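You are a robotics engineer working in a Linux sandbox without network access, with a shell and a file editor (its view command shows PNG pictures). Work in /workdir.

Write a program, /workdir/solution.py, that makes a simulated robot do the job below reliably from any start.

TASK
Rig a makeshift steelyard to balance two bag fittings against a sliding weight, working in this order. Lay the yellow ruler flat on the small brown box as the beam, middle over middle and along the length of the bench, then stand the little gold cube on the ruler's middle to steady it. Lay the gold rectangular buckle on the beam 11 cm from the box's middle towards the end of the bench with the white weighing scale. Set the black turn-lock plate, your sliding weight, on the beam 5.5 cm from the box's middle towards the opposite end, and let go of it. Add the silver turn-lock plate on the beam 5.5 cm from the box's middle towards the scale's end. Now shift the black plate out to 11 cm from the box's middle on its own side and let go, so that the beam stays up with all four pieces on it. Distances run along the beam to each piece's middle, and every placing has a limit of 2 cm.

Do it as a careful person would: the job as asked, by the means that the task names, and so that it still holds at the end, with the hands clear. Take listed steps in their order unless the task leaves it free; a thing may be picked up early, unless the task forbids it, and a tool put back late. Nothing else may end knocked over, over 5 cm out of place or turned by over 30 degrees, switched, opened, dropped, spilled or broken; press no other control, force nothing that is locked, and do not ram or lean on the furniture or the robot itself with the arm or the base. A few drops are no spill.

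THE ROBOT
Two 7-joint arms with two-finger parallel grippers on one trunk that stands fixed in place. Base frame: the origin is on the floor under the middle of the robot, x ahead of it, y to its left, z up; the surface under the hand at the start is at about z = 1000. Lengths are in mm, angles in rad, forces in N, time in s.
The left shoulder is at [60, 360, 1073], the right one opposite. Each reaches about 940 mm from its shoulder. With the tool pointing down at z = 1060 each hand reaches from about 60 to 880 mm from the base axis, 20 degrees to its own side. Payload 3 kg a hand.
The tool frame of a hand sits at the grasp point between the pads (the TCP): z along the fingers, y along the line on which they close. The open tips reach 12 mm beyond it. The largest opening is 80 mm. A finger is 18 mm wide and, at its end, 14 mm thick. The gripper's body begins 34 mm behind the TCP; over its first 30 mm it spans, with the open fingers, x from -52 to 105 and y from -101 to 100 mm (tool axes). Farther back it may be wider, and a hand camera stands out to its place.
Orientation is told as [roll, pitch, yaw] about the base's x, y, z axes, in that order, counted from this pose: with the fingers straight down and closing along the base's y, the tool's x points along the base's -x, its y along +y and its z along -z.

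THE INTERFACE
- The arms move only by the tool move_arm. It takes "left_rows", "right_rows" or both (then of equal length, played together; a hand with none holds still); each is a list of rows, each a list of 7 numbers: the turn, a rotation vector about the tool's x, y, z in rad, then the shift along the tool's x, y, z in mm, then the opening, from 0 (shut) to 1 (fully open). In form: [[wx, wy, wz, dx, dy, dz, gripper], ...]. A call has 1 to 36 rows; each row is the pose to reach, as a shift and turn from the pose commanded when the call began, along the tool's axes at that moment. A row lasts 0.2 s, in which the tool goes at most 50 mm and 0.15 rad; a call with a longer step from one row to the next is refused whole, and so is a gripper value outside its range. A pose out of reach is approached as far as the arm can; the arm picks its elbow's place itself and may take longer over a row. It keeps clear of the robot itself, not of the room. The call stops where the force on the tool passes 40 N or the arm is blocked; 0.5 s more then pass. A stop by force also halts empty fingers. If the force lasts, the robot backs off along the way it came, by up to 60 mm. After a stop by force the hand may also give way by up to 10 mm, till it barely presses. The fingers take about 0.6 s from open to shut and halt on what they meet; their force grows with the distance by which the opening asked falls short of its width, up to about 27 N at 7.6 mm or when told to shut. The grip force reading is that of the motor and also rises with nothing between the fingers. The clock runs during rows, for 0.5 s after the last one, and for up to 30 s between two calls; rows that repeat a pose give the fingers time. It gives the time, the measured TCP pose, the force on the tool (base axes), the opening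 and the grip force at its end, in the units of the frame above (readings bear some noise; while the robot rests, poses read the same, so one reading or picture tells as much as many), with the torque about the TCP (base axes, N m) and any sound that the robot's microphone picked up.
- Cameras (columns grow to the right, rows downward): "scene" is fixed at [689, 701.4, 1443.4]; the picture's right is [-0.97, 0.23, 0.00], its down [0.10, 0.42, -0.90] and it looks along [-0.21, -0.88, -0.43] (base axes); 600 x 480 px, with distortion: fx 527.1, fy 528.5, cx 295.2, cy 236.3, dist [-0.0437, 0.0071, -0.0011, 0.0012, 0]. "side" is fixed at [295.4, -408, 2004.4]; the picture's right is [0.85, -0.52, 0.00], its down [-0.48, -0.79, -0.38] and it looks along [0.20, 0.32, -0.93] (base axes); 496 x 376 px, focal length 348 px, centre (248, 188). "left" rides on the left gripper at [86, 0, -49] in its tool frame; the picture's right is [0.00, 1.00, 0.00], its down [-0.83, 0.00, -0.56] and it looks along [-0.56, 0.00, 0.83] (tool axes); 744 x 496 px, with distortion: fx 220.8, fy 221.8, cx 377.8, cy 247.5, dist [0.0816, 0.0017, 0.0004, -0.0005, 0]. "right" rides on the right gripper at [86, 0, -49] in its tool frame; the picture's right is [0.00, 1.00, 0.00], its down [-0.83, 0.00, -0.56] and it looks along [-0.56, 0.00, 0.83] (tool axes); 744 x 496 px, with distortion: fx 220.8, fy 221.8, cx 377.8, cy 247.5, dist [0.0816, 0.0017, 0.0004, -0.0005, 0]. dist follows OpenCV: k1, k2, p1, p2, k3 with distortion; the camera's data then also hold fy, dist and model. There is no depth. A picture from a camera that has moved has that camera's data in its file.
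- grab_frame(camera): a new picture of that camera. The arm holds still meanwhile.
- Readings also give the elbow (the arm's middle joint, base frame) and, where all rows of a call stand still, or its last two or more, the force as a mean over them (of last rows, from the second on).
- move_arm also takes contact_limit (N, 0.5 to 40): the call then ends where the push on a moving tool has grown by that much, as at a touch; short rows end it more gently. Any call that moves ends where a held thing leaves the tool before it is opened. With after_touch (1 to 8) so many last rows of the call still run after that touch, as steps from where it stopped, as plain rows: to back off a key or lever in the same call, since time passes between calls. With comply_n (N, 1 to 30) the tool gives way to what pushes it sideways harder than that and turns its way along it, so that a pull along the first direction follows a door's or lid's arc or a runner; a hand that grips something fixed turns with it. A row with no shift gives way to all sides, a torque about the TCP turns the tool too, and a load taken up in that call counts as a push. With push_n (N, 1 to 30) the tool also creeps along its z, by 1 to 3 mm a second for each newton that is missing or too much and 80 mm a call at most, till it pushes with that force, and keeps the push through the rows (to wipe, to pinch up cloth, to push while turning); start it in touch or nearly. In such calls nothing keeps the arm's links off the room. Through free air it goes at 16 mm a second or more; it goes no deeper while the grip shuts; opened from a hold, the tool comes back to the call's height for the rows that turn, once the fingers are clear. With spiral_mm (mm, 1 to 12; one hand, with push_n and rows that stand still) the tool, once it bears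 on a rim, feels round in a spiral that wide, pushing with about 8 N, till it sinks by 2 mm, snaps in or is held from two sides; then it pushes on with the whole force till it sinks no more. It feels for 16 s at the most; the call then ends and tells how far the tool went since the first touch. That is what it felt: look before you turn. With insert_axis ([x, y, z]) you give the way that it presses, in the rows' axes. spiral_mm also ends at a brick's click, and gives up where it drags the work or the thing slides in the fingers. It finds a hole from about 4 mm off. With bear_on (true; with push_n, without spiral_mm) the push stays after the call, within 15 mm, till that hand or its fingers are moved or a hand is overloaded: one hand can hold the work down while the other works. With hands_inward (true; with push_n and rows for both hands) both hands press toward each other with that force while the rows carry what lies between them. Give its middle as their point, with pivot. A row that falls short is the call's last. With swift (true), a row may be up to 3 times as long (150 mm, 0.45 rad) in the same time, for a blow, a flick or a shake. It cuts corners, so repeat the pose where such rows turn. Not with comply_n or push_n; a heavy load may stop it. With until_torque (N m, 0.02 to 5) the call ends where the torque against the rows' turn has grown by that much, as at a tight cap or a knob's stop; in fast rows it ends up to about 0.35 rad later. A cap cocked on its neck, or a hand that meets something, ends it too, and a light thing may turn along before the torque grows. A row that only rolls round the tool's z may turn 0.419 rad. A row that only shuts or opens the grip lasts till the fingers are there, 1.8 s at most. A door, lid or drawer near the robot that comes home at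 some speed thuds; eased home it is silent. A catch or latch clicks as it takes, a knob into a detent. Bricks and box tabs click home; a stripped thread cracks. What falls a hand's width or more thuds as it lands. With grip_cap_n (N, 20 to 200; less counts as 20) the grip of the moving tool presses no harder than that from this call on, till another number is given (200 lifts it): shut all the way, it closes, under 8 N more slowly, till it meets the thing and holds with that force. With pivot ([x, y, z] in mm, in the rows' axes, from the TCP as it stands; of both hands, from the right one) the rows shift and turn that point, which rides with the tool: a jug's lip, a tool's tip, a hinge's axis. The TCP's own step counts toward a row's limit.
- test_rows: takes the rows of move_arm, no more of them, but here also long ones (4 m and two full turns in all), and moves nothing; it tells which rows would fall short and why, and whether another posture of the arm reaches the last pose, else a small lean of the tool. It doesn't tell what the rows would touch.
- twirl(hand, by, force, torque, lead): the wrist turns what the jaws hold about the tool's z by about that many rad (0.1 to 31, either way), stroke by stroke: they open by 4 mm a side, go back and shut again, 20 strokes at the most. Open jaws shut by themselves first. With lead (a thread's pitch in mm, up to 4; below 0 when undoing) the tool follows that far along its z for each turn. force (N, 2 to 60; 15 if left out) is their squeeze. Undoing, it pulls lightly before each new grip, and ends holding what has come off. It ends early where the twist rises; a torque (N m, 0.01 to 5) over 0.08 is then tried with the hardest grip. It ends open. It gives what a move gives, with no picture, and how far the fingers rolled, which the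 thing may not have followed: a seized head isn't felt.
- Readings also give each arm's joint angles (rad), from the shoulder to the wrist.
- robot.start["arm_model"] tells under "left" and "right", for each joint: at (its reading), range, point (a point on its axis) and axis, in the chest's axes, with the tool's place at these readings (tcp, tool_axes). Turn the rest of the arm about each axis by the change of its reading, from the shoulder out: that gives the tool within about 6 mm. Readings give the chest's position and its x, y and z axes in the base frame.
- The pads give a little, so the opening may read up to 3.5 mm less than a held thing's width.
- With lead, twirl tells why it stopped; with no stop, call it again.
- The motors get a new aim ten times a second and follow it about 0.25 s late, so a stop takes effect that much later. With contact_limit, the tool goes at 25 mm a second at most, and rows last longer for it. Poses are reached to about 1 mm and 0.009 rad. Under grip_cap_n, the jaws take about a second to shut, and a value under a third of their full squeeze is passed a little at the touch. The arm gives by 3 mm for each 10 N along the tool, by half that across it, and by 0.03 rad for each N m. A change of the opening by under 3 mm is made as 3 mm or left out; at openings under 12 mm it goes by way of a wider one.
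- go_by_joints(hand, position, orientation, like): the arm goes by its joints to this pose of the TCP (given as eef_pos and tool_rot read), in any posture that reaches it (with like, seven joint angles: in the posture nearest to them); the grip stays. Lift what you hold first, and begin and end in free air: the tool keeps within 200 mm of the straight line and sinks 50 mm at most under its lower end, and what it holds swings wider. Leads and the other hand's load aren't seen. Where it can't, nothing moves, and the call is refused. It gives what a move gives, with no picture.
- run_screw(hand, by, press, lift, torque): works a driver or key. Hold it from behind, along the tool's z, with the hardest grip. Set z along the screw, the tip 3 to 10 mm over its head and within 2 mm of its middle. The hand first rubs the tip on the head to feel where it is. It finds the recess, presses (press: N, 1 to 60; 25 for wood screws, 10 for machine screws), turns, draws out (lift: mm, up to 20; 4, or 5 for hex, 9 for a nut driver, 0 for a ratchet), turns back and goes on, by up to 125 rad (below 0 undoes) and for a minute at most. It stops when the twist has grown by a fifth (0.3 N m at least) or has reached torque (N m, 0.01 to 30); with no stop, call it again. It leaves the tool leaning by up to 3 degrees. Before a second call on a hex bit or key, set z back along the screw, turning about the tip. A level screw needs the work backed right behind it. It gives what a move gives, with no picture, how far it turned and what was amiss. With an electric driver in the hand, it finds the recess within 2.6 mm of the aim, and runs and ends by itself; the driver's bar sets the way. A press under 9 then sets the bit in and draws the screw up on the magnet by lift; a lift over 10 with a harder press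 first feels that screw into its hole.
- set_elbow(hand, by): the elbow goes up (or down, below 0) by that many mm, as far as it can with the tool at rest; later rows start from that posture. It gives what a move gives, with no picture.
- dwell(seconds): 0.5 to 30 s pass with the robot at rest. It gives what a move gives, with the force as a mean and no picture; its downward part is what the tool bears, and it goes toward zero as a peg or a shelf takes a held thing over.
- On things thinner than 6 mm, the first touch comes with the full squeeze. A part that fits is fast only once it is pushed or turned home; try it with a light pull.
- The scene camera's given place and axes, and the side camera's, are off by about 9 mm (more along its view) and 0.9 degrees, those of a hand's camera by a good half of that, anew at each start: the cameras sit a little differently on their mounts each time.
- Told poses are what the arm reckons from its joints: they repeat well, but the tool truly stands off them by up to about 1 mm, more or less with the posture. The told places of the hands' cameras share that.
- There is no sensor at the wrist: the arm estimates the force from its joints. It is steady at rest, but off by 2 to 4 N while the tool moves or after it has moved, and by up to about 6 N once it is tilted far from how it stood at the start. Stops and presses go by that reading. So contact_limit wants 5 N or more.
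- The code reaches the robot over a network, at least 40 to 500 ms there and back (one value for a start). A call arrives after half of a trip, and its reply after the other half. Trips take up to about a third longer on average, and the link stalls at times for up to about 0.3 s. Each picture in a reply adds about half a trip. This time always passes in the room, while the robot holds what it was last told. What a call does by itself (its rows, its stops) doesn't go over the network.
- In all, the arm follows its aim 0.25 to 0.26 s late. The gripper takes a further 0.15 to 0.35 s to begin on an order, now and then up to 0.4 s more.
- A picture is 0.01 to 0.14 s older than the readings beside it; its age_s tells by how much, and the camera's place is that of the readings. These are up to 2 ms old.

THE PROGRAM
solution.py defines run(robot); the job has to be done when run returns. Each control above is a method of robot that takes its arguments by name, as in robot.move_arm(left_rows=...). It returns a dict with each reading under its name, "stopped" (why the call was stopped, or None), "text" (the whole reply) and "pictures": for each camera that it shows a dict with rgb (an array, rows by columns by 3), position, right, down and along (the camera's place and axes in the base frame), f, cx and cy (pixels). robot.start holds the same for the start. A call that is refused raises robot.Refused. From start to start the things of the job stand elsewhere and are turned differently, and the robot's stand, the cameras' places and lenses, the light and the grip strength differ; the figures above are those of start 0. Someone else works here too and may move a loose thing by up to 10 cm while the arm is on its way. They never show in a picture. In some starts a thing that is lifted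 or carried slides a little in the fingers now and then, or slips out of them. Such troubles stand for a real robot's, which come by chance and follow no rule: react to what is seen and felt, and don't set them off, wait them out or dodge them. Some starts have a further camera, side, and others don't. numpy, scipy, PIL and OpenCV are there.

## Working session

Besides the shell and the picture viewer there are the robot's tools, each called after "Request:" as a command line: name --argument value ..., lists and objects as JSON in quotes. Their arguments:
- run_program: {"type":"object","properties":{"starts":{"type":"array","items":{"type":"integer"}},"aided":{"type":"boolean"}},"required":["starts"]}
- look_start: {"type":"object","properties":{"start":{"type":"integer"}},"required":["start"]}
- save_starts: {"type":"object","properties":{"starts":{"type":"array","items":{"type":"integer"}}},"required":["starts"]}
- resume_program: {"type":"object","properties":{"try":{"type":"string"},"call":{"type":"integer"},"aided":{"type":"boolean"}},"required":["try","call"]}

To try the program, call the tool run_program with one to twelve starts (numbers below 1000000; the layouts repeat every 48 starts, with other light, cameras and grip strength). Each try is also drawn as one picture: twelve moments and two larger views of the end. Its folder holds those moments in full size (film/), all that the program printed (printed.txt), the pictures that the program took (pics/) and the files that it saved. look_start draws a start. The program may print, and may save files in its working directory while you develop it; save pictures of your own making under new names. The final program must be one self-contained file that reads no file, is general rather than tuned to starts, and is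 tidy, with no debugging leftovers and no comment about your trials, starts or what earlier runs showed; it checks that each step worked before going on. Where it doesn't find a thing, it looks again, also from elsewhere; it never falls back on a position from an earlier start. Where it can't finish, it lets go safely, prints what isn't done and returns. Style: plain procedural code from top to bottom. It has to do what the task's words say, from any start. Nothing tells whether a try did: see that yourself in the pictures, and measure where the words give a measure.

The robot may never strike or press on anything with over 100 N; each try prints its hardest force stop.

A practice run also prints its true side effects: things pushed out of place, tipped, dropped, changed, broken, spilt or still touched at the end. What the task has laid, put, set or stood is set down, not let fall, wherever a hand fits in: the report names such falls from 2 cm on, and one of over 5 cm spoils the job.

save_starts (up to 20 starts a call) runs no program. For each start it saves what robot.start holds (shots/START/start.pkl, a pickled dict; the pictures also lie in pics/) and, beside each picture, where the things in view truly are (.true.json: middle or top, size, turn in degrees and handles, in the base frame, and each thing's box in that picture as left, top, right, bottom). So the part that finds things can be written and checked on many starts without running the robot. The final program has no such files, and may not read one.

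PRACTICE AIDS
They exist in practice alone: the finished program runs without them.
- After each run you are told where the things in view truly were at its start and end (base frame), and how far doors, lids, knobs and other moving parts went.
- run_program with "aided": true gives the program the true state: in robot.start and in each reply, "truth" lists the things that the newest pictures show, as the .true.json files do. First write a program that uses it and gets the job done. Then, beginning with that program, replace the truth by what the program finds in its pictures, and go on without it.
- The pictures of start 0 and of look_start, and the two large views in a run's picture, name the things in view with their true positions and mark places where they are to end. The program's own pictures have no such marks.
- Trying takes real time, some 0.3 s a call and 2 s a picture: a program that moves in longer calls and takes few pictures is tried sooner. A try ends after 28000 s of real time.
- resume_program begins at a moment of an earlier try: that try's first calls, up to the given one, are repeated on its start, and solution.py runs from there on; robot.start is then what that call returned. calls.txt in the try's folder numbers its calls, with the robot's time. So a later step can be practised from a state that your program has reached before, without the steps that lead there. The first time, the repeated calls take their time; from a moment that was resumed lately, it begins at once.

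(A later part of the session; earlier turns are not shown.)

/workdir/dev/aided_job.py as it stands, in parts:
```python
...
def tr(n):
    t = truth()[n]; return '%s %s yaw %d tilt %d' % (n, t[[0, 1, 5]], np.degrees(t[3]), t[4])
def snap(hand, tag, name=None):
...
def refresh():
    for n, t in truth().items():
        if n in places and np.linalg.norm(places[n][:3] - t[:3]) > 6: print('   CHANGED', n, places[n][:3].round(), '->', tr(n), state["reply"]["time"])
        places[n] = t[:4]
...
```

```bash
cd /workdir; sed -i "s/^def say(\*a): print(.*/def say(*a): print('%6.1f' % state['reply']['time'], *a, file=open('dbg.txt', 'a'))/; s/print('   CHANGED'/say('   CHANGED'/; s/t\[\[0, 1, 5\]\], np.degrees/t[[0, 1, 5]].astype(int), np.degrees/" dev/aided_job.py; cat dev/p1_head.py dev/p3_plan.py dev/p4_move.py dev/aided_job.py > solution.py; head -32 runs/005_start3/printed.txt | cut -c1-150; head -20 runs/005_start36/printed.txt | cut -c1-150; ls runs/005_start3; du -sh runs/005_start3; df -h . | tail -1
```

```text
  11.4 buckle left turn 45 lean -10 off 0 lift 0 detour [ 840.   270.  1000.     4.7]
  30.4   shut 56.4 height 13.8 (13.4) buckle [ 813.   56. 1002.] yaw -55 tilt 0
  30.4    rel [  0.5   0.1 -11.8] yaw -44 tilt 0 w 56.4
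  32.3   lifted rel [  0.8  -0.4 -11.5] yaw -44 tilt 0 w 56.4
  35.5   carried rel [  0.3  -0.3 -11.9] yaw 44 tilt 0 w 56.4
  38.5   low rel [  0.6  -0.4 -11.5] yaw 44 tilt 0 w 56.4
  44.4   set True rel [  0.8   0.5 -11.7] yaw -44 tilt 0 w 56.4 z err -0.1 ruler [ 662. -225. 1001.] yaw -90 tilt 0
  48.5   after buckle [ 841.  270. 1002.] yaw -90 tilt 0
  48.5 ruler right turn 180 lean 0 off 0 lift 0  [ 720.     0.  1070.     4.7]
  66.2 DESCENT STOPPED stopped in row 5 (right hand): the force on the tool changed by as much as was asked; the commanded pose now lies on the row's 
   CHANGED ruler [ 662. -225. 1000.] -> ruler [ 611. -157. 1001.] yaw -92 tilt 0 66.2
  68.0 ruler right turn 180 lean 0 off 0 lift 0  [ 720.     0.  1070.     4.7]
  79.1   shut 32.9 height 12.6 (12.0) ruler [ 611. -157. 1002.] yaw -92 tilt 0
  79.1    rel [ -0.4   0.1 -10.6] yaw 0 tilt 0 w 32.9
  81.1   lifted rel [  0.   -0.2 -11.1] yaw 0 tilt 0 w 32.9
  84.0   carried rel [  0.4   0.4 -10.9] yaw 0 tilt 1 w 32.9
  86.0   low rel [ -0.3  -0.4 -11.5] yaw 0 tilt 1 w 32.9
  91.4   set True rel [  0.7  -0.2 -11.6] yaw 0 tilt 0 w 32.9 z err 0.0 ruler [7.190e+02 1.000e+00 1.071e+03] yaw -90 tilt 0
  94.7   after ruler [7.190e+02 1.000e+00 1.071e+03] yaw -90 tilt 0
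  94.7 cube right turn 270 lean 20 off 0 lift 4  [ 719.     0.  1073.     4.7]
 108.1   shut 21.8 height 17.2 (18.4) cube [ 840.  -27. 1011.] yaw -81 tilt 0
 108.1    rel [-0.2  0.3 -6.2] yaw 0 tilt 0 w 21.8
 110.7   lifted rel [-0.2  0.4 -6.4] yaw 0 tilt 0 w 21.8
 112.8   carried rel [-0.7  0.4 -6.2] yaw 0 tilt 0 w 21.8
 115.0   low rel [-0.3  0.  -6.1] yaw 0 tilt 0 w 21.8
 121.3   set True rel [-0.1  0.2 -5.9] yaw 0 tilt 0 w 21.8 z err -0.3 ruler [7.190e+02 1.000e+00 1.071e+03] yaw -90 tilt 0
 124.8   after cube [ 719.    0. 1084.] yaw -90 tilt 0
 124.8 buckle left turn 90 lean -5 off 0 lift 0  [ 719.   110.  1073.     4.7]
 149.1   shut 44.0 height 13.2 (12.7) buckle [ 840.  269. 1002.] yaw -90 tilt 0
 149.1    rel [  0.3   0.3 -11.2] yaw 0 tilt 0 w 44.0
 151.5   lifted rel [  0.9  -0.1 -10.3] yaw 0 tilt 1 w 44.0
 154.5   carried rel [  0.6  -0.5 -10.8] yaw 0 tilt 0 w 44.0
  14.0 ruler right turn 180 lean 0 off -60 lift 0 detour [ 680.   -80.  1000.     4.7]
  37.5   shut 33.0 height 12.4 (12.0) ruler [ 826. -129. 1001.] yaw -90 tilt 0
  37.5    rel [ 60.    0.5 -11.4] yaw 0 tilt 0 w 33.0
  40.6   lifted rel [ 59.9   0.1 -10.8] yaw 0 tilt 0 w 33.0
  43.0   carried rel [ 59.9   0.2 -10.8] yaw 0 tilt 0 w 33.0
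  46.1   low rel [ 59.9   0.3 -11.2] yaw 0 tilt 0 w 33.0
  52.3   set True rel [ 59.4   0.1 -11.5] yaw 0 tilt 0 w 33.0 z err 0.1 ruler [ 680.  -81. 1001.] yaw -90 tilt 0
  56.8   after ruler [ 680.  -81. 1001.] yaw -90 tilt 0
  56.8 ruler left turn 0 lean 0 off 0 lift 0  [ 770.   100.  1070.     4.7]
  79.9   shut 33.0 height 12.6 (12.0) ruler [ 679.  -81. 1002.] yaw -90 tilt 0
  79.9    rel [ -0.7   0.5 -10.6] yaw 0 tilt 0 w 33.0
  82.1   lifted rel [ -0.2  -0.1 -11.1] yaw 0 tilt 1 w 33.0
  85.3   carried rel [ -0.8   0.6 -10.5] yaw 0 tilt 1 w 33.0
  87.6   low rel [ -0.5  -0.3 -11.1] yaw 0 tilt 1 w 33.0
  94.0   set True rel [ -0.8   0.2 -11.2] yaw 0 tilt 0 w 33.0 z err -0.4 ruler [ 770.  101. 1071.] yaw -90 tilt 0
  97.3   after ruler [ 770.  101. 1071.] yaw -90 tilt 0
  97.3 cube left turn 90 lean -10 off 0 lift 4  [ 770.   100.  1073.     4.7]
 109.1   shut 21.8 height 17.9 (17.4) cube [ 614. -231. 1011.] yaw -94 tilt 0
 109.1    rel [-0.6 -0.1 -6.9] yaw 0 tilt 0 w 21.8
 111.8   lifted rel [-0.9 -0.5 -7.5] yaw 0 tilt 0 w 21.8
calls.txt
film
film.png
log.pkl
pics
printed.txt
solution.py
49M	runs/005_start3
/dev/vda        252G  1.7G   80G   3% /
```

Request:
run_program --starts '[0,1,2,4,5,6,7,8,9,10,11,12]' --aided true

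```text
start 0: the program ran to its end; ended at 274 s after 137 calls; force stops 0; side effects: none; picture: runs/006_start0/film.png
truly, at the start (base frame, mm): ruler middle [533.0, -433.0, 1001.0], turned -90.0 degrees; small brown box middle [670.0, 0.0, 1035.0], turned -90.0 degrees; letter die middle [824.0, -87.0, 1011.0], turned -48.0 degrees; buckle middle [688.0, 155.0, 1002.0], turned -46.0 degrees; turn-lock plate middle [590.0, 250.0, 1008.0], turned -90.0 degrees; turn-lock plate middle [510.0, 10.0, 1008.0], turned -90.0 degrees
truly, at the end (base frame, mm): ruler middle [669.0, 1.0, 1071.0], turned 90.0 degrees; small brown box middle [670.0, 0.0, 1035.0], turned -90.0 degrees; letter die middle [668.0, 0.0, 1084.0], turned -90.0 degrees; buckle middle [669.0, 110.0, 1075.0], turned -90.0 degrees; turn-lock plate middle [669.0, -110.0, 1081.0], turned -90.0 degrees; turn-lock plate middle [669.0, 55.0, 1081.0], turned -90.0 degrees; eyelet box middle [735.0, 650.0, 1170.0], turned -87.0 degrees; zip stop box middle [735.0, 650.0, 1126.0], turned -93.0 degrees; counting scale pan middle [708.0, 670.0, 1099.0], slid to 0.5 (shut -2.0, open 12.0)
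truly, parts that move: counting scale tare key slides from 0 (shut) to 2 (open) mm: -0 at the start, -0 to -0 on the way, -0 at the end; sample key slides from 0 (shut) to 2 (open) mm: -0 at the start, -0 to -0 on the way, -0 at the end; counting scale pan slides from -2 (shut) to 12 (open) mm: 0.5 at the start, 0.5 to 0.5 on the way, 0.5 at the end

start 1: the program ran to its end; ended at 203 s after 110 calls; force stops 0; side effects: none; picture: runs/006_start1/film.png
truly, at the start (base frame, mm): ruler middle [572.0, -208.0, 1001.0], turned -90.0 degrees; small brown box middle [720.0, 0.0, 1035.0], turned -90.0 degrees; letter die middle [735.0, -414.0, 1011.0], turned -40.0 degrees; buckle middle [559.0, 202.0, 1002.0], turned -134.0 degrees; turn-lock plate middle [640.0, 250.0, 1008.0], turned -90.0 degrees; turn-lock plate middle [560.0, 10.0, 1008.0], turned -90.0 degrees; counting scale tare key middle [603.0, 538.0, 1050.0], slid to -0.0 (shut 0.0, open 2.0); sample key middle [603.0, 566.0, 1050.0], slid to -0.0 (shut 0.0, open 2.0); eyelet box middle [785.0, 650.0, 1170.0], turned -87.0 degrees; zip stop box middle [785.0, 650.0, 1126.0], turned -93.0 degrees
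truly, at the end (base frame, mm): ruler middle [721.0, 0.0, 1071.0], turned -90.0 degrees; small brown box middle [720.0, 0.0, 1035.0], turned -90.0 degrees; letter die middle [720.0, 0.0, 1084.0], turned -90.0 degrees; buckle middle [721.0, 108.0, 1075.0], turned 90.0 degrees; turn-lock plate middle [728.0, -110.0, 1081.0], turned -89.0 degrees; turn-lock plate middle [721.0, 54.0, 1081.0], turned -90.0 degrees; counting scale tare key middle [603.0, 538.0, 1050.0], slid to -0.0 (shut 0.0, open 2.0)
truly, parts that move: counting scale tare key slides from 0 (shut) to 2 (open) mm: -0 at the start, -0 to -0 on the way, -0 at the end; sample key slides from 0 (shut) to 2 (open) mm: -0 at the start, -0 to -0 on the way, -0 at the end; counting scale pan slides from -2 (shut) to 12 (open) mm: 0.5 at the start, 0.5 to 0.5 on the way, 0.5 at the end

start 2: the program ran to its end; ended at 218 s after 135 calls; force stops 0; side effects: none; picture: runs/006_start2/film.png
truly, at the start (base frame, mm): ruler middle [560.0, -223.0, 1001.0], turned -90.0 degrees; small brown box middle [670.0, -100.0, 1035.0], turned -90.0 degrees; letter die middle [469.0, -205.0, 1011.0], turned -144.0 degrees; buckle middle [625.0, -3.0, 1002.0], turned 113.0 degrees; turn-lock plate middle [590.0, 150.0, 1008.0], turned -90.0 degrees; turn-lock plate middle [510.0, -90.0, 1008.0], turned -90.0 degrees; counting scale tare key middle [553.0, 438.0, 1050.0], slid to -0.0 (shut 0.0, open 2.0); sample key middle [553.0, 466.0, 1050.0], slid to -0.0 (shut 0.0, open 2.0)
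truly, at the end (base frame, mm): ruler middle [670.0, -99.0, 1071.0], turned -90.0 degrees; small brown box middle [670.0, -100.0, 1035.0], turned -90.0 degrees; letter die middle [670.0, -100.0, 1084.0], turned -90.0 degrees; buckle middle [670.0, 9.0, 1075.0], turned 90.0 degrees; turn-lock plate middle [670.0, -210.0, 1081.0], turned -90.0 degrees; turn-lock plate middle [670.0, -44.0, 1081.0], turned -90.0 degrees; counting scale middle [680.0, 570.0, 1040.0], turned -90.0 degrees
truly, parts that move: counting scale tare key slides from 0 (shut) to 2 (open) mm: -0 at the start, -0 to -0 on the way, -0 at the end; sample key slides from 0 (shut) to 2 (open) mm: -0 at the start, -0 to -0 on the way, -0 at the end

start 4: the program ran to its end; ended at 233 s after 126 calls; force stops 0; side effects: none; picture: runs/006_start4/film.png
truly, at the start (base frame, mm): ruler middle [727.0, -375.0, 1001.0], turned -90.0 degrees; small brown box middle [720.0, 50.0, 1035.0], turned -90.0 degrees; letter die middle [548.0, -309.0, 1011.0], turned 114.0 degrees; buckle middle [592.0, 420.0, 1002.0], turned -17.0 degrees; turn-lock plate middle [640.0, 300.0, 1008.0], turned -90.0 degrees; turn-lock plate middle [560.0, 60.0, 1008.0], turned -90.0 degrees; counting scale tare key middle [603.0, 588.0, 1050.0], slid to -0.0 (shut 0.0, open 2.0)
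truly, at the end (base frame, mm): ruler middle [720.0, 52.0, 1071.0], turned 89.0 degrees; small brown box middle [720.0, 50.0, 1035.0], turned -90.0 degrees; letter die middle [719.0, 51.0, 1084.0], turned 89.0 degrees; buckle middle [720.0, 159.0, 1075.0], turned -91.0 degrees; turn-lock plate middle [717.0, -60.0, 1081.0], turned -91.0 degrees; turn-lock plate middle [720.0, 104.0, 1081.0], turned -91.0 degrees; parcel tape roll middle [670.0, -700.0, 1072.0], turned 91.0 degrees
truly, parts that move: counting scale tare key slides from 0 (shut) to 2 (open) mm: -0 at the start, -0 to -0 on the way, -0 at the end; counting scale pan slides from -2 (shut) to 12 (open) mm: 0.5 at the start, 0.5 to 0.5 on the way, 0.5 at the end

start 5: the program ran to its end; ended at 236 s after 134 calls; force stops 0; side effects: none; picture: runs/006_start5/film.png
truly, at the start (base frame, mm): ruler middle [668.0, -412.0, 1001.0], turned -90.0 degrees; small brown box middle [720.0, 50.0, 1035.0], turned -90.0 degrees; letter die middle [530.0, -81.0, 1011.0], turned 172.0 degrees; buckle middle [689.0, 130.0, 1002.0], turned -179.0 degrees; turn-lock plate middle [640.0, 300.0, 1008.0], turned -90.0 degrees; turn-lock plate middle [560.0, 60.0, 1008.0], turned -90.0 degrees; parcel tape roll middle [670.0, -700.0, 1072.0], turned 91.0 degrees
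truly, at the end (base frame, mm): ruler middle [721.0, 52.0, 1071.0], turned 90.0 degrees; small brown box middle [720.0, 50.0, 1035.0], turned -90.0 degrees; letter die middle [721.0, 49.0, 1084.0], turned -90.0 degrees; buckle middle [722.0, 159.0, 1075.0], turned 90.0 degrees; turn-lock plate middle [721.0, -60.0, 1081.0], turned -90.0 degrees; turn-lock plate middle [721.0, 104.0, 1081.0], turned -90.0 degrees; parcel tape roll middle [670.0, -700.0, 1072.0], turned 91.0 degrees
truly, parts that move: counting scale tare key slides from 0 (shut) to 2 (open) mm: -0 at the start, -0 to -0 on the way, -0 at the end

start 6: the program ran to its end; ended at 33 s after 21 calls; force stops 0; side effects: rule tipped; picture: runs/006_start6/film.png
truly, at the start (base frame, mm): ruler middle [508.0, -364.0, 1001.0], turned -90.0 degrees; small brown box middle [670.0, 0.0, 1035.0], turned -90.0 degrees; letter die middle [728.0, -313.0, 1011.0], turned -41.0 degrees; buckle middle [513.0, 162.0, 1002.0], turned 63.0 degrees; turn-lock plate middle [590.0, 250.0, 1008.0], turned -90.0 degrees; turn-lock plate middle [510.0, 10.0, 1008.0], turned -90.0 degrees; counting scale tare key middle [553.0, 538.0, 1050.0], slid to -0.0 (shut 0.0, open 2.0); sample key middle [553.0, 566.0, 1050.0], slid to -0.0 (shut 0.0, open 2.0)
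truly, at the end (base frame, mm): ruler middle [449.0, -364.0, 1001.0], turned -92.0 degrees; small brown box middle [670.0, 0.0, 1035.0], turned -90.0 degrees; letter die middle [728.0, -313.0, 1011.0], turned -41.0 degrees; buckle middle [513.0, 162.0, 1002.0], turned 63.0 degrees; turn-lock plate middle [590.0, 250.0, 1008.0], turned -90.0 degrees; turn-lock plate middle [510.0, 10.0, 1008.0], turned -90.0 degrees; parcel tape roll middle [620.0, -750.0, 1072.0], turned 91.0 degrees; parcel tape roll middle [620.0, -750.0, 1024.0], turned 37.0 degrees; zip stop box middle [735.0, 650.0, 1126.0], turned -93.0 degrees; counting scale pan middle [708.0, 670.0, 1099.0], slid to 0.5 (shut -2.0, open 12.0); parcel tape roll middle [771.0, -721.0, 1072.0], turned -71.0 degrees; parcel tape roll middle [770.0, -720.0, 1024.0], turned -82.0 degrees
truly, parts that move: counting scale tare key slides from 0 (shut) to 2 (open) mm: -0 at the start, -0 to -0 on the way, -0 at the end; sample key slides from 0 (shut) to 2 (open) mm: -0 at the start, -0 to -0 on the way, -0 at the end; counting scale pan slides from -2 (shut) to 12 (open) mm: 0.5 at the start, 0.5 to 0.5 on the way, 0.5 at the end

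start 7: the program ran to its end; ended at 217 s after 137 calls; force stops 0; side effects: none; picture: runs/006_start7/film.png
truly, at the start (base frame, mm): ruler middle [774.0, -253.0, 1001.0], turned -90.0 degrees; small brown box middle [670.0, -50.0, 1035.0], turned -90.0 degrees; letter die middle [743.0, -26.0, 1011.0], turned -158.0 degrees; buckle middle [720.0, 201.0, 1002.0], turned 11.0 degrees; turn-lock plate middle [590.0, 200.0, 1008.0], turned -90.0 degrees; turn-lock plate middle [510.0, -40.0, 1008.0], turned -90.0 degrees; counting scale tare key middle [553.0, 488.0, 1050.0], slid to -0.0 (shut 0.0, open 2.0); sample key middle [553.0, 516.0, 1050.0], slid to -0.0 (shut 0.0, open 2.0); eyelet box middle [735.0, 600.0, 1170.0], turned -87.0 degrees; zip stop box middle [735.0, 600.0, 1126.0], turned -93.0 degrees; counting scale pan middle [708.0, 620.0, 1099.0], slid to 0.5 (shut -2.0, open 12.0); order sheet middle [970.0, -320.0, 1000.0], its own corners [[892.0, -485.0, 1000.0], [1099.0, -448.0, 1000.0], [1048.0, -156.0, 1000.0], [841.0, -192.0, 1000.0]], 100% lying open
truly, at the end (base frame, mm): ruler middle [669.0, -50.0, 1071.0], turned -90.0 degrees; small brown box middle [670.0, -50.0, 1035.0], turned -90.0 degrees; letter die middle [669.0, -50.0, 1084.0], turned 90.0 degrees; buckle middle [669.0, 60.0, 1075.0], turned -90.0 degrees; turn-lock plate middle [671.0, -160.0, 1081.0], turned -90.0 degrees; turn-lock plate middle [671.0, 5.0, 1081.0], turned -90.0 degrees; eyelet box middle [735.0, 600.0, 1170.0], turned -87.0 degrees; counting scale pan middle [708.0, 620.0, 1099.0], slid to 0.5 (shut -2.0, open 12.0); zip stop box middle [735.0, 600.0, 1126.0], turned -93.0 degrees; counting scale middle [680.0, 620.0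, 1040.0], turned -90.0 degrees
truly, parts that move: counting scale tare key slides from 0 (shut) to 2 (open) mm: -0 at the start, -0 to -0 on the way, -0 at the end; sample key slides from 0 (shut) to 2 (open) mm: -0 at the start, -0 to -0 on the way, -0 at the end; counting scale pan slides from -2 (shut) to 12 (open) mm: 0.5 at the start, 0.5 to 0.5 on the way, 0.5 at the end

start 8: the program ran to its end; ended at 194 s after 110 calls; force stops 0; side effects: none; picture: runs/006_start8/film.png
truly, at the start (base frame, mm): ruler middle [695.0, -144.0, 1001.0], turned -90.0 degrees; small brown box middle [570.0, 100.0, 1035.0], turned -90.0 degrees; letter die middle [452.0, -265.0, 1011.0], turned 142.0 degrees; buckle middle [641.0, 308.0, 1002.0], turned -146.0 degrees; turn-lock plate middle [490.0, 350.0, 1008.0], turned -90.0 degrees; turn-lock plate middle [410.0, 110.0, 1008.0], turned -90.0 degrees
truly, at the end (base frame, mm): ruler middle [570.0, 99.0, 1071.0], turned -90.0 degrees; small brown box middle [570.0, 100.0, 1035.0], turned -90.0 degrees; letter die middle [570.0, 100.0, 1084.0], turned 90.0 degrees; buckle middle [569.0, 211.0, 1075.0], turned -90.0 degrees; turn-lock plate middle [568.0, -10.0, 1081.0], turned -90.0 degrees; turn-lock plate middle [569.0, 154.0, 1081.0], turned -90.0 degrees; parcel tape roll middle [520.0, -650.0, 1072.0], turned 91.0 degrees; parcel tape roll middle [520.0, -650.0, 1024.0], turned 37.0 degrees; parcel tape roll middle [671.0, -621.0, 1072.0], turned -71.0 degrees; parcel tape roll middle [670.0, -620.0, 1024.0], turned -82.0 degrees; lid middle [670.0, -730.0, 1222.0], turned -90.0 degrees; eyelet box middle [635.0, 750.0, 1170.0], turned -87.0 degrees; zip stop box middle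 [635.0, 750.0, 1126.0], turned -93.0 degrees
truly, parts that move: counting scale tare key slides from 0 (shut) to 2 (open) mm: -0 at the start, -0 to -0 on the way, -0 at the end; counting scale pan slides from -2 (shut) to 12 (open) mm: 0.5 at the start, 0.5 to 0.5 on the way, 0.5 at the end

start 9: the program ran to its end; ended at 301 s after 168 calls; force stops 0; side effects: none; picture: runs/006_start9/film.png
truly, at the start (base frame, mm): ruler middle [606.0, -528.0, 1001.0], turned -90.0 degrees; small brown box middle [670.0, -50.0, 1035.0], turned -90.0 degrees; letter die middle [605.0, -182.0, 1011.0], turned 72.0 degrees; buckle middle [716.0, 146.0, 1002.0], turned 136.0 degrees; turn-lock plate middle [590.0, 200.0, 1008.0], turned -90.0 degrees; turn-lock plate middle [510.0, -40.0, 1008.0], turned -90.0 degrees
truly, at the end (base frame, mm): ruler middle [669.0, -49.0, 1071.0], turned 90.0 degrees; small brown box middle [670.0, -50.0, 1035.0], turned -90.0 degrees; letter die middle [669.0, -50.0, 1084.0], turned 90.0 degrees; buckle middle [669.0, 60.0, 1075.0], turned 90.0 degrees; turn-lock plate middle [669.0, -160.0, 1081.0], turned -90.0 degrees; turn-lock plate middle [669.0, 6.0, 1081.0], turned -90.0 degrees; counting scale middle [680.0, 620.0, 1040.0], turned -90.0 degrees
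truly, parts that move: counting scale tare key slides from 0 (shut) to 2 (open) mm: -0 at the start, -0 to -0 on the way, -0 at the end; sample key slides from 0 (shut) to 2 (open) mm: -0 at the start, -0 to -0 on the way, -0 at the end; counting scale pan slides from -2 (shut) to 12 (open) mm: 0.5 at the start, 0.5 to 0.5 on the way, 0.5 at the end

start 10: the program ran to its end; ended at 206 s after 125 calls; force stops 0; side effects: none; picture: runs/006_start10/film.png
truly, at the start (base frame, mm): ruler middle [660.0, -241.0, 1001.0], turned -90.0 degrees; small brown box middle [720.0, 0.0, 1035.0], turned -90.0 degrees; letter die middle [612.0, -364.0, 1011.0], turned -142.0 degrees; buckle middle [548.0, -50.0, 1002.0], turned 169.0 degrees; turn-lock plate middle [640.0, 250.0, 1008.0], turned -90.0 degrees; turn-lock plate middle [560.0, 10.0, 1008.0], turned -90.0 degrees; counting scale tare key middle [603.0, 538.0, 1050.0], slid to -0.0 (shut 0.0, open 2.0); sample key middle [603.0, 566.0, 1050.0], slid to -0.0 (shut 0.0, open 2.0)
truly, at the end (base frame, mm): ruler middle [719.0, -2.0, 1071.0], turned -90.0 degrees; small brown box middle [720.0, 0.0, 1035.0], turned -90.0 degrees; letter die middle [719.0, 0.0, 1084.0], turned -90.0 degrees; buckle middle [721.0, 111.0, 1075.0], turned -90.0 degrees; turn-lock plate middle [718.0, -110.0, 1081.0], turned -90.0 degrees; turn-lock plate middle [719.0, 55.0, 1081.0], turned -90.0 degrees
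truly, parts that move: counting scale tare key slides from 0 (shut) to 2 (open) mm: -0 at the start, -0 to -0 on the way, -0 at the end; sample key slides from 0 (shut) to 2 (open) mm: -0 at the start, -0 to -0 on the way, -0 at the end

start 11: the program ran to its end; ended at 245 s after 123 calls; force stops 0; side effects: none; picture: runs/006_start11/film.png
truly, at the start (base frame, mm): ruler middle [618.0, -243.0, 1001.0], turned -90.0 degrees; small brown box middle [570.0, 100.0, 1035.0], turned -90.0 degrees; letter die middle [688.0, -307.0, 1011.0], turned 176.0 degrees; buckle middle [547.0, 354.0, 1002.0], turned -153.0 degrees; turn-lock plate middle [490.0, 350.0, 1008.0], turned -90.0 degrees; turn-lock plate middle [410.0, 110.0, 1008.0], turned -90.0 degrees; order sheet middle [870.0, -170.0, 1000.0], its own corners [[792.0, -335.0, 1000.0], [999.0, -298.0, 1000.0], [948.0, -6.0, 1000.0], [741.0, -42.0, 1000.0]], 100% lying open
truly, at the end (base frame, mm): ruler middle [569.0, 97.0, 1071.0], turned -90.0 degrees; small brown box middle [570.0, 100.0, 1035.0], turned -90.0 degrees; letter die middle [569.0, 100.0, 1084.0], turned -90.0 degrees; buckle middle [568.0, 209.0, 1075.0], turned -90.0 degrees; turn-lock plate middle [569.0, -10.0, 1081.0], turned -90.0 degrees; turn-lock plate middle [569.0, 155.0, 1081.0], turned -90.0 degrees; parcel tape roll middle [520.0, -650.0, 1072.0], turned 91.0 degrees; parcel tape roll middle [520.0, -650.0, 1024.0], turned 37.0 degrees; parcel tape roll middle [671.0, -621.0, 1072.0], turned -71.0 degrees; parcel tape roll middle [670.0, -621.0, 1024.0], turned -82.0 degrees; lid middle [670.0, -730.0, 1222.0], turned -90.0 degrees
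truly, parts that move: counting scale tare key slides from 0 (shut) to 2 (open) mm: -0 at the start, -0 to -0 on the way, -0 at the end

start 12: the program ran to its end; ended at 87 s after 48 calls; force stops 0; side effects: none; picture: runs/006_start12/film.png
truly, at the start (base frame, mm): ruler middle [626.0, -269.0, 1001.0], turned -90.0 degrees; small brown box middle [670.0, 0.0, 1035.0], turned -90.0 degrees; letter die middle [801.0, -26.0, 1011.0], turned 104.0 degrees; buckle middle [472.0, 206.0, 1002.0], turned -35.0 degrees; turn-lock plate middle [590.0, 250.0, 1008.0], turned -90.0 degrees; turn-lock plate middle [510.0, 10.0, 1008.0], turned -90.0 degrees; counting scale tare key middle [553.0, 538.0, 1050.0], slid to -0.0 (shut 0.0, open 2.0); sample key middle [553.0, 566.0, 1050.0], slid to -0.0 (shut 0.0, open 2.0); order sheet middle [970.0, -270.0, 1000.0], its own corners [[892.0, -435.0, 1000.0], [1099.0, -398.0, 1000.0], [1048.0, -106.0, 1000.0], [841.0, -142.0, 1000.0]], 100% lying open; eyelet box middle [735.0, 650.0, 1170.0], turned -87.0 degrees; zip stop box middle [735.0, 650.0, 1126.0], turned -93.0 degrees; counting scale pan middle [708.0, 670.0, 1099.0], slid to 0.5 (shut -2.0, open 12.0)
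truly, at the end (base frame, mm): ruler middle [669.0, 0.0, 1071.0], turned -90.0 degrees; small brown box middle [670.0, 0.0, 1035.0], turned -90.0 degrees; letter die middle [740.0, -17.0, 1011.0], turned 49.0 degrees; buckle middle [472.0, 206.0, 1002.0], turned -35.0 degrees; turn-lock plate middle [590.0, 250.0, 1008.0], turned -90.0 degrees; turn-lock plate middle [510.0, 10.0, 1008.0], turned -90.0 degrees; order sheet middle [970.0, -270.0, 1000.0], its own corners [[892.0, -435.0, 1000.0], [1099.0, -398.0, 1000.0], [1048.0, -106.0, 1000.0], [841.0, -142.0, 1000.0]], 100% lying open; zip stop box middle [735.0, 650.0, 1126.0], turned -93.0 degrees; counting scale pan middle [708.0, 670.0, 1099.0], slid to 0.5 (shut -2.0, open 12.0)
truly, parts that move: counting scale tare key slides from 0 (shut) to 2 (open) mm: -0 at the start, -0 to -0 on the way, -0 at the end; sample key slides from 0 (shut) to 2 (open) mm: -0 at the start, -0 to -0 on the way, -0 at the end; counting scale pan slides from -2 (shut) to 12 (open) mm: 0.5 at the start, 0.5 to 0.5 on the way, 0.5 at the end
```

```bash
cd /workdir && ls -la . dev runs v | head -120 && cat dev/p1_head.py dev/p3_plan.py
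```

```text
.:
total 60
drwxr-xr-x  8 agent agent  4096 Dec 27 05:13 .
drwxr-xr-x 22 root  root   4096 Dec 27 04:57 ..
drwxr-xr-x  2 agent agent  4096 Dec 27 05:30 dev
drwxr-xr-x  2 agent agent  4096 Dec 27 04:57 pics
drwxr-xr-x 18 agent agent  4096 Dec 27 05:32 runs
drwxr-xr-x 42 agent agent  4096 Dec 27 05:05 shots
-rw-r--r--  1 agent agent 24130 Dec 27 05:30 solution.py
drwxr-xr-x  3 agent agent  4096 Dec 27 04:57 start0
-rw-r--r--  1 agent agent  1631 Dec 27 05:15 tools.py
drwxr-xr-x  2 agent agent  4096 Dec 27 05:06 v

dev:
total 56
drwxr-xr-x 2 agent agent 4096 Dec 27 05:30 .
drwxr-xr-x 8 agent agent 4096 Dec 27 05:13 ..
-rw-r--r-- 1 agent agent 5811 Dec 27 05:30 aided_job.py
-rw-r--r-- 1 agent agent  795 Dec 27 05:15 col.py
-rw-r--r-- 1 agent agent 4575 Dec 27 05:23 p1_head.py
-rw-r--r-- 1 agent agent 9341 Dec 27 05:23 p3_plan.py
-rw-r--r-- 1 agent agent 4403 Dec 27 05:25 p4_move.py
-rw-r--r-- 1 agent agent  978 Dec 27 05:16 plantest.py
-rw-r--r-- 1 agent agent  918 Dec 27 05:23 plantest2.py

runs:
total 72
drwxr-xr-x 18 agent agent 4096 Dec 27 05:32 .
drwxr-xr-x  8 agent agent 4096 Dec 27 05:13 ..
drwxr-xr-x  4 agent agent 4096 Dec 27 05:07 003_start0
drwxr-xr-x  4 agent agent 4096 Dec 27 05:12 004_start6
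drwxr-xr-x  4 agent agent 4096 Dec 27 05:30 005_start3
drwxr-xr-x  4 agent agent 4096 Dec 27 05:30 005_start36
drwxr-xr-x  4 agent agent 4096 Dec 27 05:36 006_start0
drwxr-xr-x  4 agent agent 4096 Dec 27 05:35 006_start1
drwxr-xr-x  4 agent agent 4096 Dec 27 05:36 006_start10
drwxr-xr-x  4 agent agent 4096 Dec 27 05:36 006_start11
drwxr-xr-x  4 agent agent 4096 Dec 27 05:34 006_start12
drwxr-xr-x  4 agent agent 4096 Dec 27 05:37 006_start2
drwxr-xr-x  4 agent agent 4096 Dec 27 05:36 006_start4
drwxr-xr-x  4 agent agent 4096 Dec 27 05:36 006_start5
drwxr-xr-x  4 agent agent 4096 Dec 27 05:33 006_start6
drwxr-xr-x  4 agent agent 4096 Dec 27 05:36 006_start7
drwxr-xr-x  4 agent agent 4096 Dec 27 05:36 006_start8
drwxr-xr-x  4 agent agent 4096 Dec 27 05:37 006_start9

v:
total 3128
drwxr-xr-x 2 agent agent    4096 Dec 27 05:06 .
drwxr-xr-x 8 agent agent    4096 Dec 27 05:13 ..
-rw-r--r-- 1 agent agent 1015909 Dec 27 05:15 a.png
-rw-r--r-- 1 agent agent 2173361 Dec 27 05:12 b.png
"""Rig a steelyard: a ruler on a box, a cube on its middle, two fittings and a sliding weight.

Lengths are in mm and angles in rad, in the robot's base frame.
A thing's place is [x, y, z of its foot, direction of its long side].
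A tool pose is [x, y, z, yaw, lean]; the lean is a turn about the line on which the fingers close.
"""
import itertools

import cv2
import numpy as np
from scipy.spatial.transform import Rotation

QUARTER = np.pi / 2
HANDS = ("left", "right")

# The job: each thing and its distance from the box's middle, positive towards the scale.
STEPS = (("ruler", 0), ("cube", 0), ("buckle", 110), ("black plate", -55),
         ("silver plate", 55), ("black plate", -110))
PLATES = ("black plate", "silver plate")
PIECES = ("cube", "buckle") + PLATES

# The things: length, width and height.
SIZE = {"box": (80, 70, 70), "ruler": (312, 34, 3), "cube": (22, 22, 22), "buckle": (45, 37, 5),
        "black plate": (42, 28, 17), "silver plate": (42, 28, 17)}

# Ways to hold each thing: the tool's yaw against its long side in degrees, the width between the
# pads (None for a grip askew, only good for a move on the bench), the finger tips' height over
# its foot, the largest lean in degrees, the offsets from its middle, and a cost.
PLATE_GRIPS = (((0,), 5.5, 6, 40, (0, -6, 6), 0), ((90,), 20, 6, 40, (0,), 15),
               ((-25, 25), None, 7, 40, (0,), 50))
GRIPS = {"ruler": (((0,), 34, 0, 15, (0, -20, 20, -40, 40, -60, 60, -80, 80, -100, 100), 0),),
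         "cube": (((0, 90), 22, 4, 40, (0, -6, 6), 0), ((0, 90), 22, 13, 40, (0, -6, 6), 15),
                  ((-20, 20, 70, 110), None, 8, 40, (0,), 50)),
         "buckle": (((0,), 37, 0, 40, (0, -10, 10), 0), ((90,), 43, 0, 40, (0, -8, 8), 3),
                    ((-45, -22, 22, 45, 68, 112), None, 0, 30, (0,), 50)),
         "black plate": PLATE_GRIPS, "silver plate": PLATE_GRIPS}

# The hand without its fingers, as blocks in the tool's axes (lowest and highest corner).
HAND_BLOCKS = (((-24, -102, -70), (24, 102, -34)), ((-33, -102, -112), (33, 102, -70)),
               ((-53, -19, -92), (-24, 19, -46)), ((70, -18, -88), (106, 18, -47)),
               ((33, -8, -106), (70, 8, -72)), ((-48, -48, -240), (48, 48, -112)))
TIP, FINGER_HALF_WIDTH, FULL_OPENING = 12.0, 9.0, 80.0
SHOULDER = {"left": np.array([60.0, 360.0, 1073.0]), "right": np.array([60.0, -360.0, 1073.0])}
OUTWARD = {"left": 1, "right": -1}
ARM_LENGTH, WRIST_BACK, WRIST_OFFSET, ARM_RADIUS = 719.0, 207.0, 88.0, 62.0
LAST_JOINT, LEAST_SPARE = (-3.45, 1.90), 4.0

robot = None
state = {}    # latest readings, each hand's aim and opening, the bench's height and direction
places = {}   # where each thing was last seen


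class Stuck(Exception):
    """The job cannot be carried on."""


# ---------------------------------------------------------------- geometry

def heading(angle):
    return np.array([np.cos(angle), np.sin(angle), 0.0])


def nearest_angle(angle, to, period=2 * np.pi):
    return to + (angle - to + period / 2) % period - period / 2


def turn_z(angle):
    c, s = np.cos(angle), np.sin(angle)
    return np.array([[c, -s, 0], [s, c, 0], [0, 0, 1.0]])


def tool_axes(pose):
    c, s = np.cos(pose[4]), np.sin(pose[4])
    return turn_z(pose[3]) @ np.array([[-c, 0, -s], [0, 1, 0], [s, 0, -c]])


def shifted(pose, by):
    return np.r_[pose[:3] + by, pose[3:]]


def backed_off(pose, by):
    return shifted(pose, -by * tool_axes(pose)[:, 2])


def skin(blocks, spacing=7.0):
    """Points spread over the faces of some blocks."""
    points = []
    for low, high in blocks:
        ticks = [np.linspace(a, b, int(np.ceil((b - a) / spacing)) + 1) for a, b in zip(low, high)]
        grid = np.stack(np.meshgrid(*ticks), -1).reshape(-1, 3)
        points.append(grid[(np.isclose(grid, low) | np.isclose(grid, high)).any(1)])
    return np.vstack(points)


def finger_blocks(opening):
    gap = opening / 2
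    return [((-x, min(s * gap, s * (gap + y)), z0), (x, max(s * gap, s * (gap + y)), z1))
            for s in (-1, 1) for x, y, z0, z1 in ((9, 14, -6, TIP), (11, 26, -34, -6))]


def block_of(name):
    length, width, height = SIZE[name]
    return (-length / 2, -width / 2, 0), (length / 2, width / 2, height)


def distance_to(points, place, size):
    """Distance of each point from a block that stands at a place; below 0 inside it."""
    local = (points - place[:3]) @ turn_z(place[3]) - [0, 0, size[2] / 2]
    beyond = np.abs(local) - np.array(size) / 2
    return np.linalg.norm(np.maximum(beyond, 0), axis=-1) + np.minimum(beyond.max(-1), 0)


HAND_SKIN = skin(HAND_BLOCKS)


# ---------------------------------------------------------------- planning

def bearing(hand, pose):
    x, y, _ = pose[:3] - SHOULDER[hand]
    return np.arctan2(y, x)


def wrist_of(hand, pose):
    """The wrist's middle when the arm reaches out straight to a pose, and the way it points."""
    along = tool_axes(pose)[:, 2]
    out = pose[:3] - WRIST_BACK * along - SHOULDER[hand]
    out = out - along * (out @ along)
    out /= np.linalg.norm(out)
    return pose[:3] - WRIST_BACK * along - WRIST_OFFSET * out, out


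def spare_reach(hand, pose):
    return ARM_LENGTH - np.linalg.norm(wrist_of(hand, pose)[0] - SHOULDER[hand])


def within_reach(hand, pose):
    """The pose, drawn in towards the shoulder if it is too far out."""
    for _ in range(3):
        pose = shifted(pose, -max(0, LEAST_SPARE - spare_reach(hand, pose)) * heading(bearing(hand, pose)))
    return pose


def within_wrist_range(hand, pose):
    """The pose with its yaw counted as the last joint can take it, or None."""
    x, y, _ = wrist_of(hand, pose)[1] @ tool_axes(pose)
    joint = nearest_angle(-OUTWARD[hand] * np.arctan2(y, -x), np.mean(LAST_JOINT))
    if not LAST_JOINT[0] < joint < LAST_JOINT[1]:
        return None
    return np.r_[pose[:3], nearest_angle(pose[3], bearing(hand, pose) + OUTWARD[hand] * joint), pose[4]]


def is_raised(place):
    return place[2] > state["bench"] + 30


def obstacles(scene, *left_out):
    return [(place, SIZE[name]) for name, place in scene.items() if name not in left_out] + state["ends"]


def clearance(hand, pose, fingers, blocks):
    """The least gap between the hand or forearm and the blocks or the bench."""
    axes = tool_axes(pose)
    body, fingers = HAND_SKIN @ axes.T + pose[:3], fingers @ axes.T + pose[:3]
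    wrist = wrist_of(hand, pose)[0]
    forearm = wrist + np.linspace(0, 0.4, 8)[:, None] * (SHOULDER[hand] + [0, 0, 160] - wrist)
    gaps = [body[:, 2].min() - state["bench"]]
    for place, size in blocks:
        top = place[2] + size[2]
        if forearm[:, 2].min() < top + ARM_RADIUS + 15:
            gaps.append(distance_to(forearm, place, size).min() - ARM_RADIUS)
        if distance_to(pose[:3], place, size) < 220:
            near = np.vstack([body[body[:, 2] < top + 15], fingers[fingers[:, 2] < top - 1]])
            gaps.append(distance_to(near, place, size).min(initial=np.inf))
    return min(gaps)


def grips_of(name):
    """Every way to hold a thing, the plainest first."""
    length, _, height = SIZE[name]
    grips = []
    for turns, width, lift, most_lean, offsets, cost in GRIPS[name]:
        opening = min((width or length + 12) + 18, FULL_OPENING)
        fingers = skin(finger_blocks(opening))
        for hand, turn, flip, lean, offset in itertools.product(
                HANDS, turns, (0, 180), range(-most_lean, most_lean + 1, 5), offsets):
            tilt = np.radians(lean)
            grips.append({"name": name, "hand": hand, "turn": np.radians(turn + flip), "lean": tilt,
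                          "offset": offset, "width": width, "opening": opening, "fingers": fingers,
                          "lift": lift, "depth": height - lift,
                          "height": lift + TIP * np.cos(tilt) + FINGER_HALF_WIDTH * abs(np.sin(tilt)),
                          "cost": cost + abs(lean) * (1 if lift else 3) + 120 * abs(offset) / length})
    return sorted(grips, key=lambda grip: grip["cost"])


def pose_for(grip, place):
    yaw = place[3] + grip["turn"]
    point = place[:3] + grip["offset"] * heading(yaw) + [0, 0, grip["height"]]
    return within_wrist_range(grip["hand"], np.r_[point, yaw, grip["lean"]])


def way_out(grip, pose):
    """The poses from a grip back along the fingers to where the hand waits and looks."""
    back = 36 if pose[2] > state["bench"] + 60 else 60
    return [pose] + [within_reach(grip["hand"], backed_off(pose, by)) for by in range(12, back + 1, 12)]


def grip_cost(grip, place, blocks):
    """What it costs to bring a grip to a place and away again; infinite where it can't be done."""
    hand, pose = grip["hand"], pose_for(grip, place)
    if pose is None:
        return np.inf
    spare = min(spare_reach(hand, pose), spare_reach(hand, backed_off(pose, grip["depth"] + 4)))
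    if spare < LEAST_SPARE:
        return np.inf
    way = way_out(grip, pose)
    way += [within_reach(hand, shifted(way[-1], [0, 0, up]))
            for up in np.arange(15, state["bench"] + 110 - way[-1][2], 15)]
    gap = np.inf
    for step in way:
        gap = min(gap, clearance(hand, step, grip["fingers"], blocks))
        if gap < 4:
            return np.inf
    return (2 * max(0, 12 - gap) + 0.4 * max(0, 20 - spare) + 0.01 * (400 - OUTWARD[hand] * place[1])
            + 2 * abs(pose[3] - bearing(hand, pose)))


def goal_places(name, distance, scene):
    """The places, alike but for their turn, at which a thing is to end; each with a cost."""
    box, along = scene["box"], state["along"]
    if name == "ruler":
        return [(np.r_[box[:2], box[2] + SIZE["box"][2], along + flip], 0) for flip in (0, np.pi)]
    beam = scene["ruler"]
    direction = nearest_angle(beam[3], along, np.pi)
    point = beam[:3] + heading(direction) * (distance + (box[:3] - beam[:3]) @ heading(direction))
    return [(np.r_[point[:2], beam[2] + SIZE["ruler"][2], direction + k * QUARTER], 8 * (k % 2))
            for k in range(4)]


def cheapest(options):
    return min(options, key=lambda option: option[0], default=(np.inf, None, None))


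def best_carry(name, goals, scene):
    """The cheapest way to carry a thing to one of its goals, as (cost, grip, goal)."""
    blocks = obstacles(scene, name)
    best = (np.inf, None, None)
    for grip in grips_of(name):
        cost = grip["cost"]
        if grip["width"] and cost < best[0]:
            cost += grip_cost(grip, scene[name], blocks)
            if cost < best[0]:
                best = cheapest([best] + [(cost + extra + grip_cost(grip, goal, blocks), grip, goal)
                                          for goal, extra in goals])
    return best


def good_grips(grips, targets, blocks):
    """Those grips that work at one of some places and cost little more than the best, with their cost."""
    found, least = [], np.inf
    for grip in grips:
        if grip["cost"] < least + 20:
            cost = grip["cost"] + min(extra + grip_cost(grip, place, blocks) for place, extra in targets)
            least = min(least, cost)
            found.append((cost, grip))
    return sorted((entry for entry in found if entry[0] < least + 20), key=lambda entry: entry[0])


def cheapest_at(place, priced_grips, blocks):
    best = (np.inf, None, None)
    for cost, grip in priced_grips:
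        if cost < best[0]:
            best = cheapest([best, (cost + grip_cost(grip, place, blocks), grip, place)])
    return best


def clear_spots(name, scene):
    """Bare places on the bench, away from the beam and the other things, each with a cost."""
    box, others = scene["box"], obstacles(scene, name)
    beam = np.r_[box[:3], state["along"]]
    outline = skin([block_of(name)], 15) @ turn_z(state["along"]).T
    spots = []
    for along, across in itertools.product(range(-390, 391, 30), range(-180, 181, 30)):
        spot = shifted(beam, turn_z(state["along"]) @ [along, across, 0])
        room = min(distance_to(outline + spot[:3], place, size).min() for place, size in others)
        beam_room = np.inf if name == "ruler" else distance_to(spot[:3], beam, SIZE["ruler"])
        if room > 22 and beam_room > 90 and is_bare(outline + spot[:3]):
            spots.append((0.02 * np.linalg.norm(spot[:2] - scene[name][:2])
                          + 0.2 * max(0, 60 - room) + 0.05 * max(0, 160 - beam_room), spot))
    return sorted(spots, key=lambda entry: entry[0])


def best_detour(name, goals, scene, later):
    """The cheapest carry to a clear spot from which a thing can go on to its goal later."""
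    now_blocks, later_blocks, grips = obstacles(scene, name), obstacles(later, name), grips_of(name)
    first = good_grips(grips, [(scene[name], 0)], now_blocks)
    second = good_grips([grip for grip in grips if grip["width"]], goals, later_blocks)
    best = (np.inf, None, None)
    for extra, spot in clear_spots(name, scene) if first and second else ():
        if first[0][0] + second[0][0] + extra + 12 > best[0]:
            break
        turned = [spot + [0, 0, 0, k * QUARTER] for k in (range(4) if name == "cube" else (0, 2))]
        cost, grip, place = cheapest(cheapest_at(place, first, now_blocks) for place in turned)
        if cost + second[0][0] + extra < best[0]:
            onward = min(cheapest_at(place, second, later_blocks)[0] for place in turned)
            best = cheapest([best, (cost + onward + extra, grip, place)])
    return best


def plan_carry(name, distance):
    """The next carry for a thing, as (grip, goal, whether that is only a stop on the bench)."""
    later = dict(places)
    if name != "ruler" and not is_raised(places["ruler"]):
        later["ruler"] = goal_places("ruler", 0, places)[0][0]
    goals = goal_places(name, distance, later)
    cost, grip, goal = best_carry(name, goals, later)
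    if cost > 35:
        detour = best_detour(name, goals, places, later)
        if detour[0] + 5 < cost:
            return detour[1], detour[2], True
    return grip, goal, False
```

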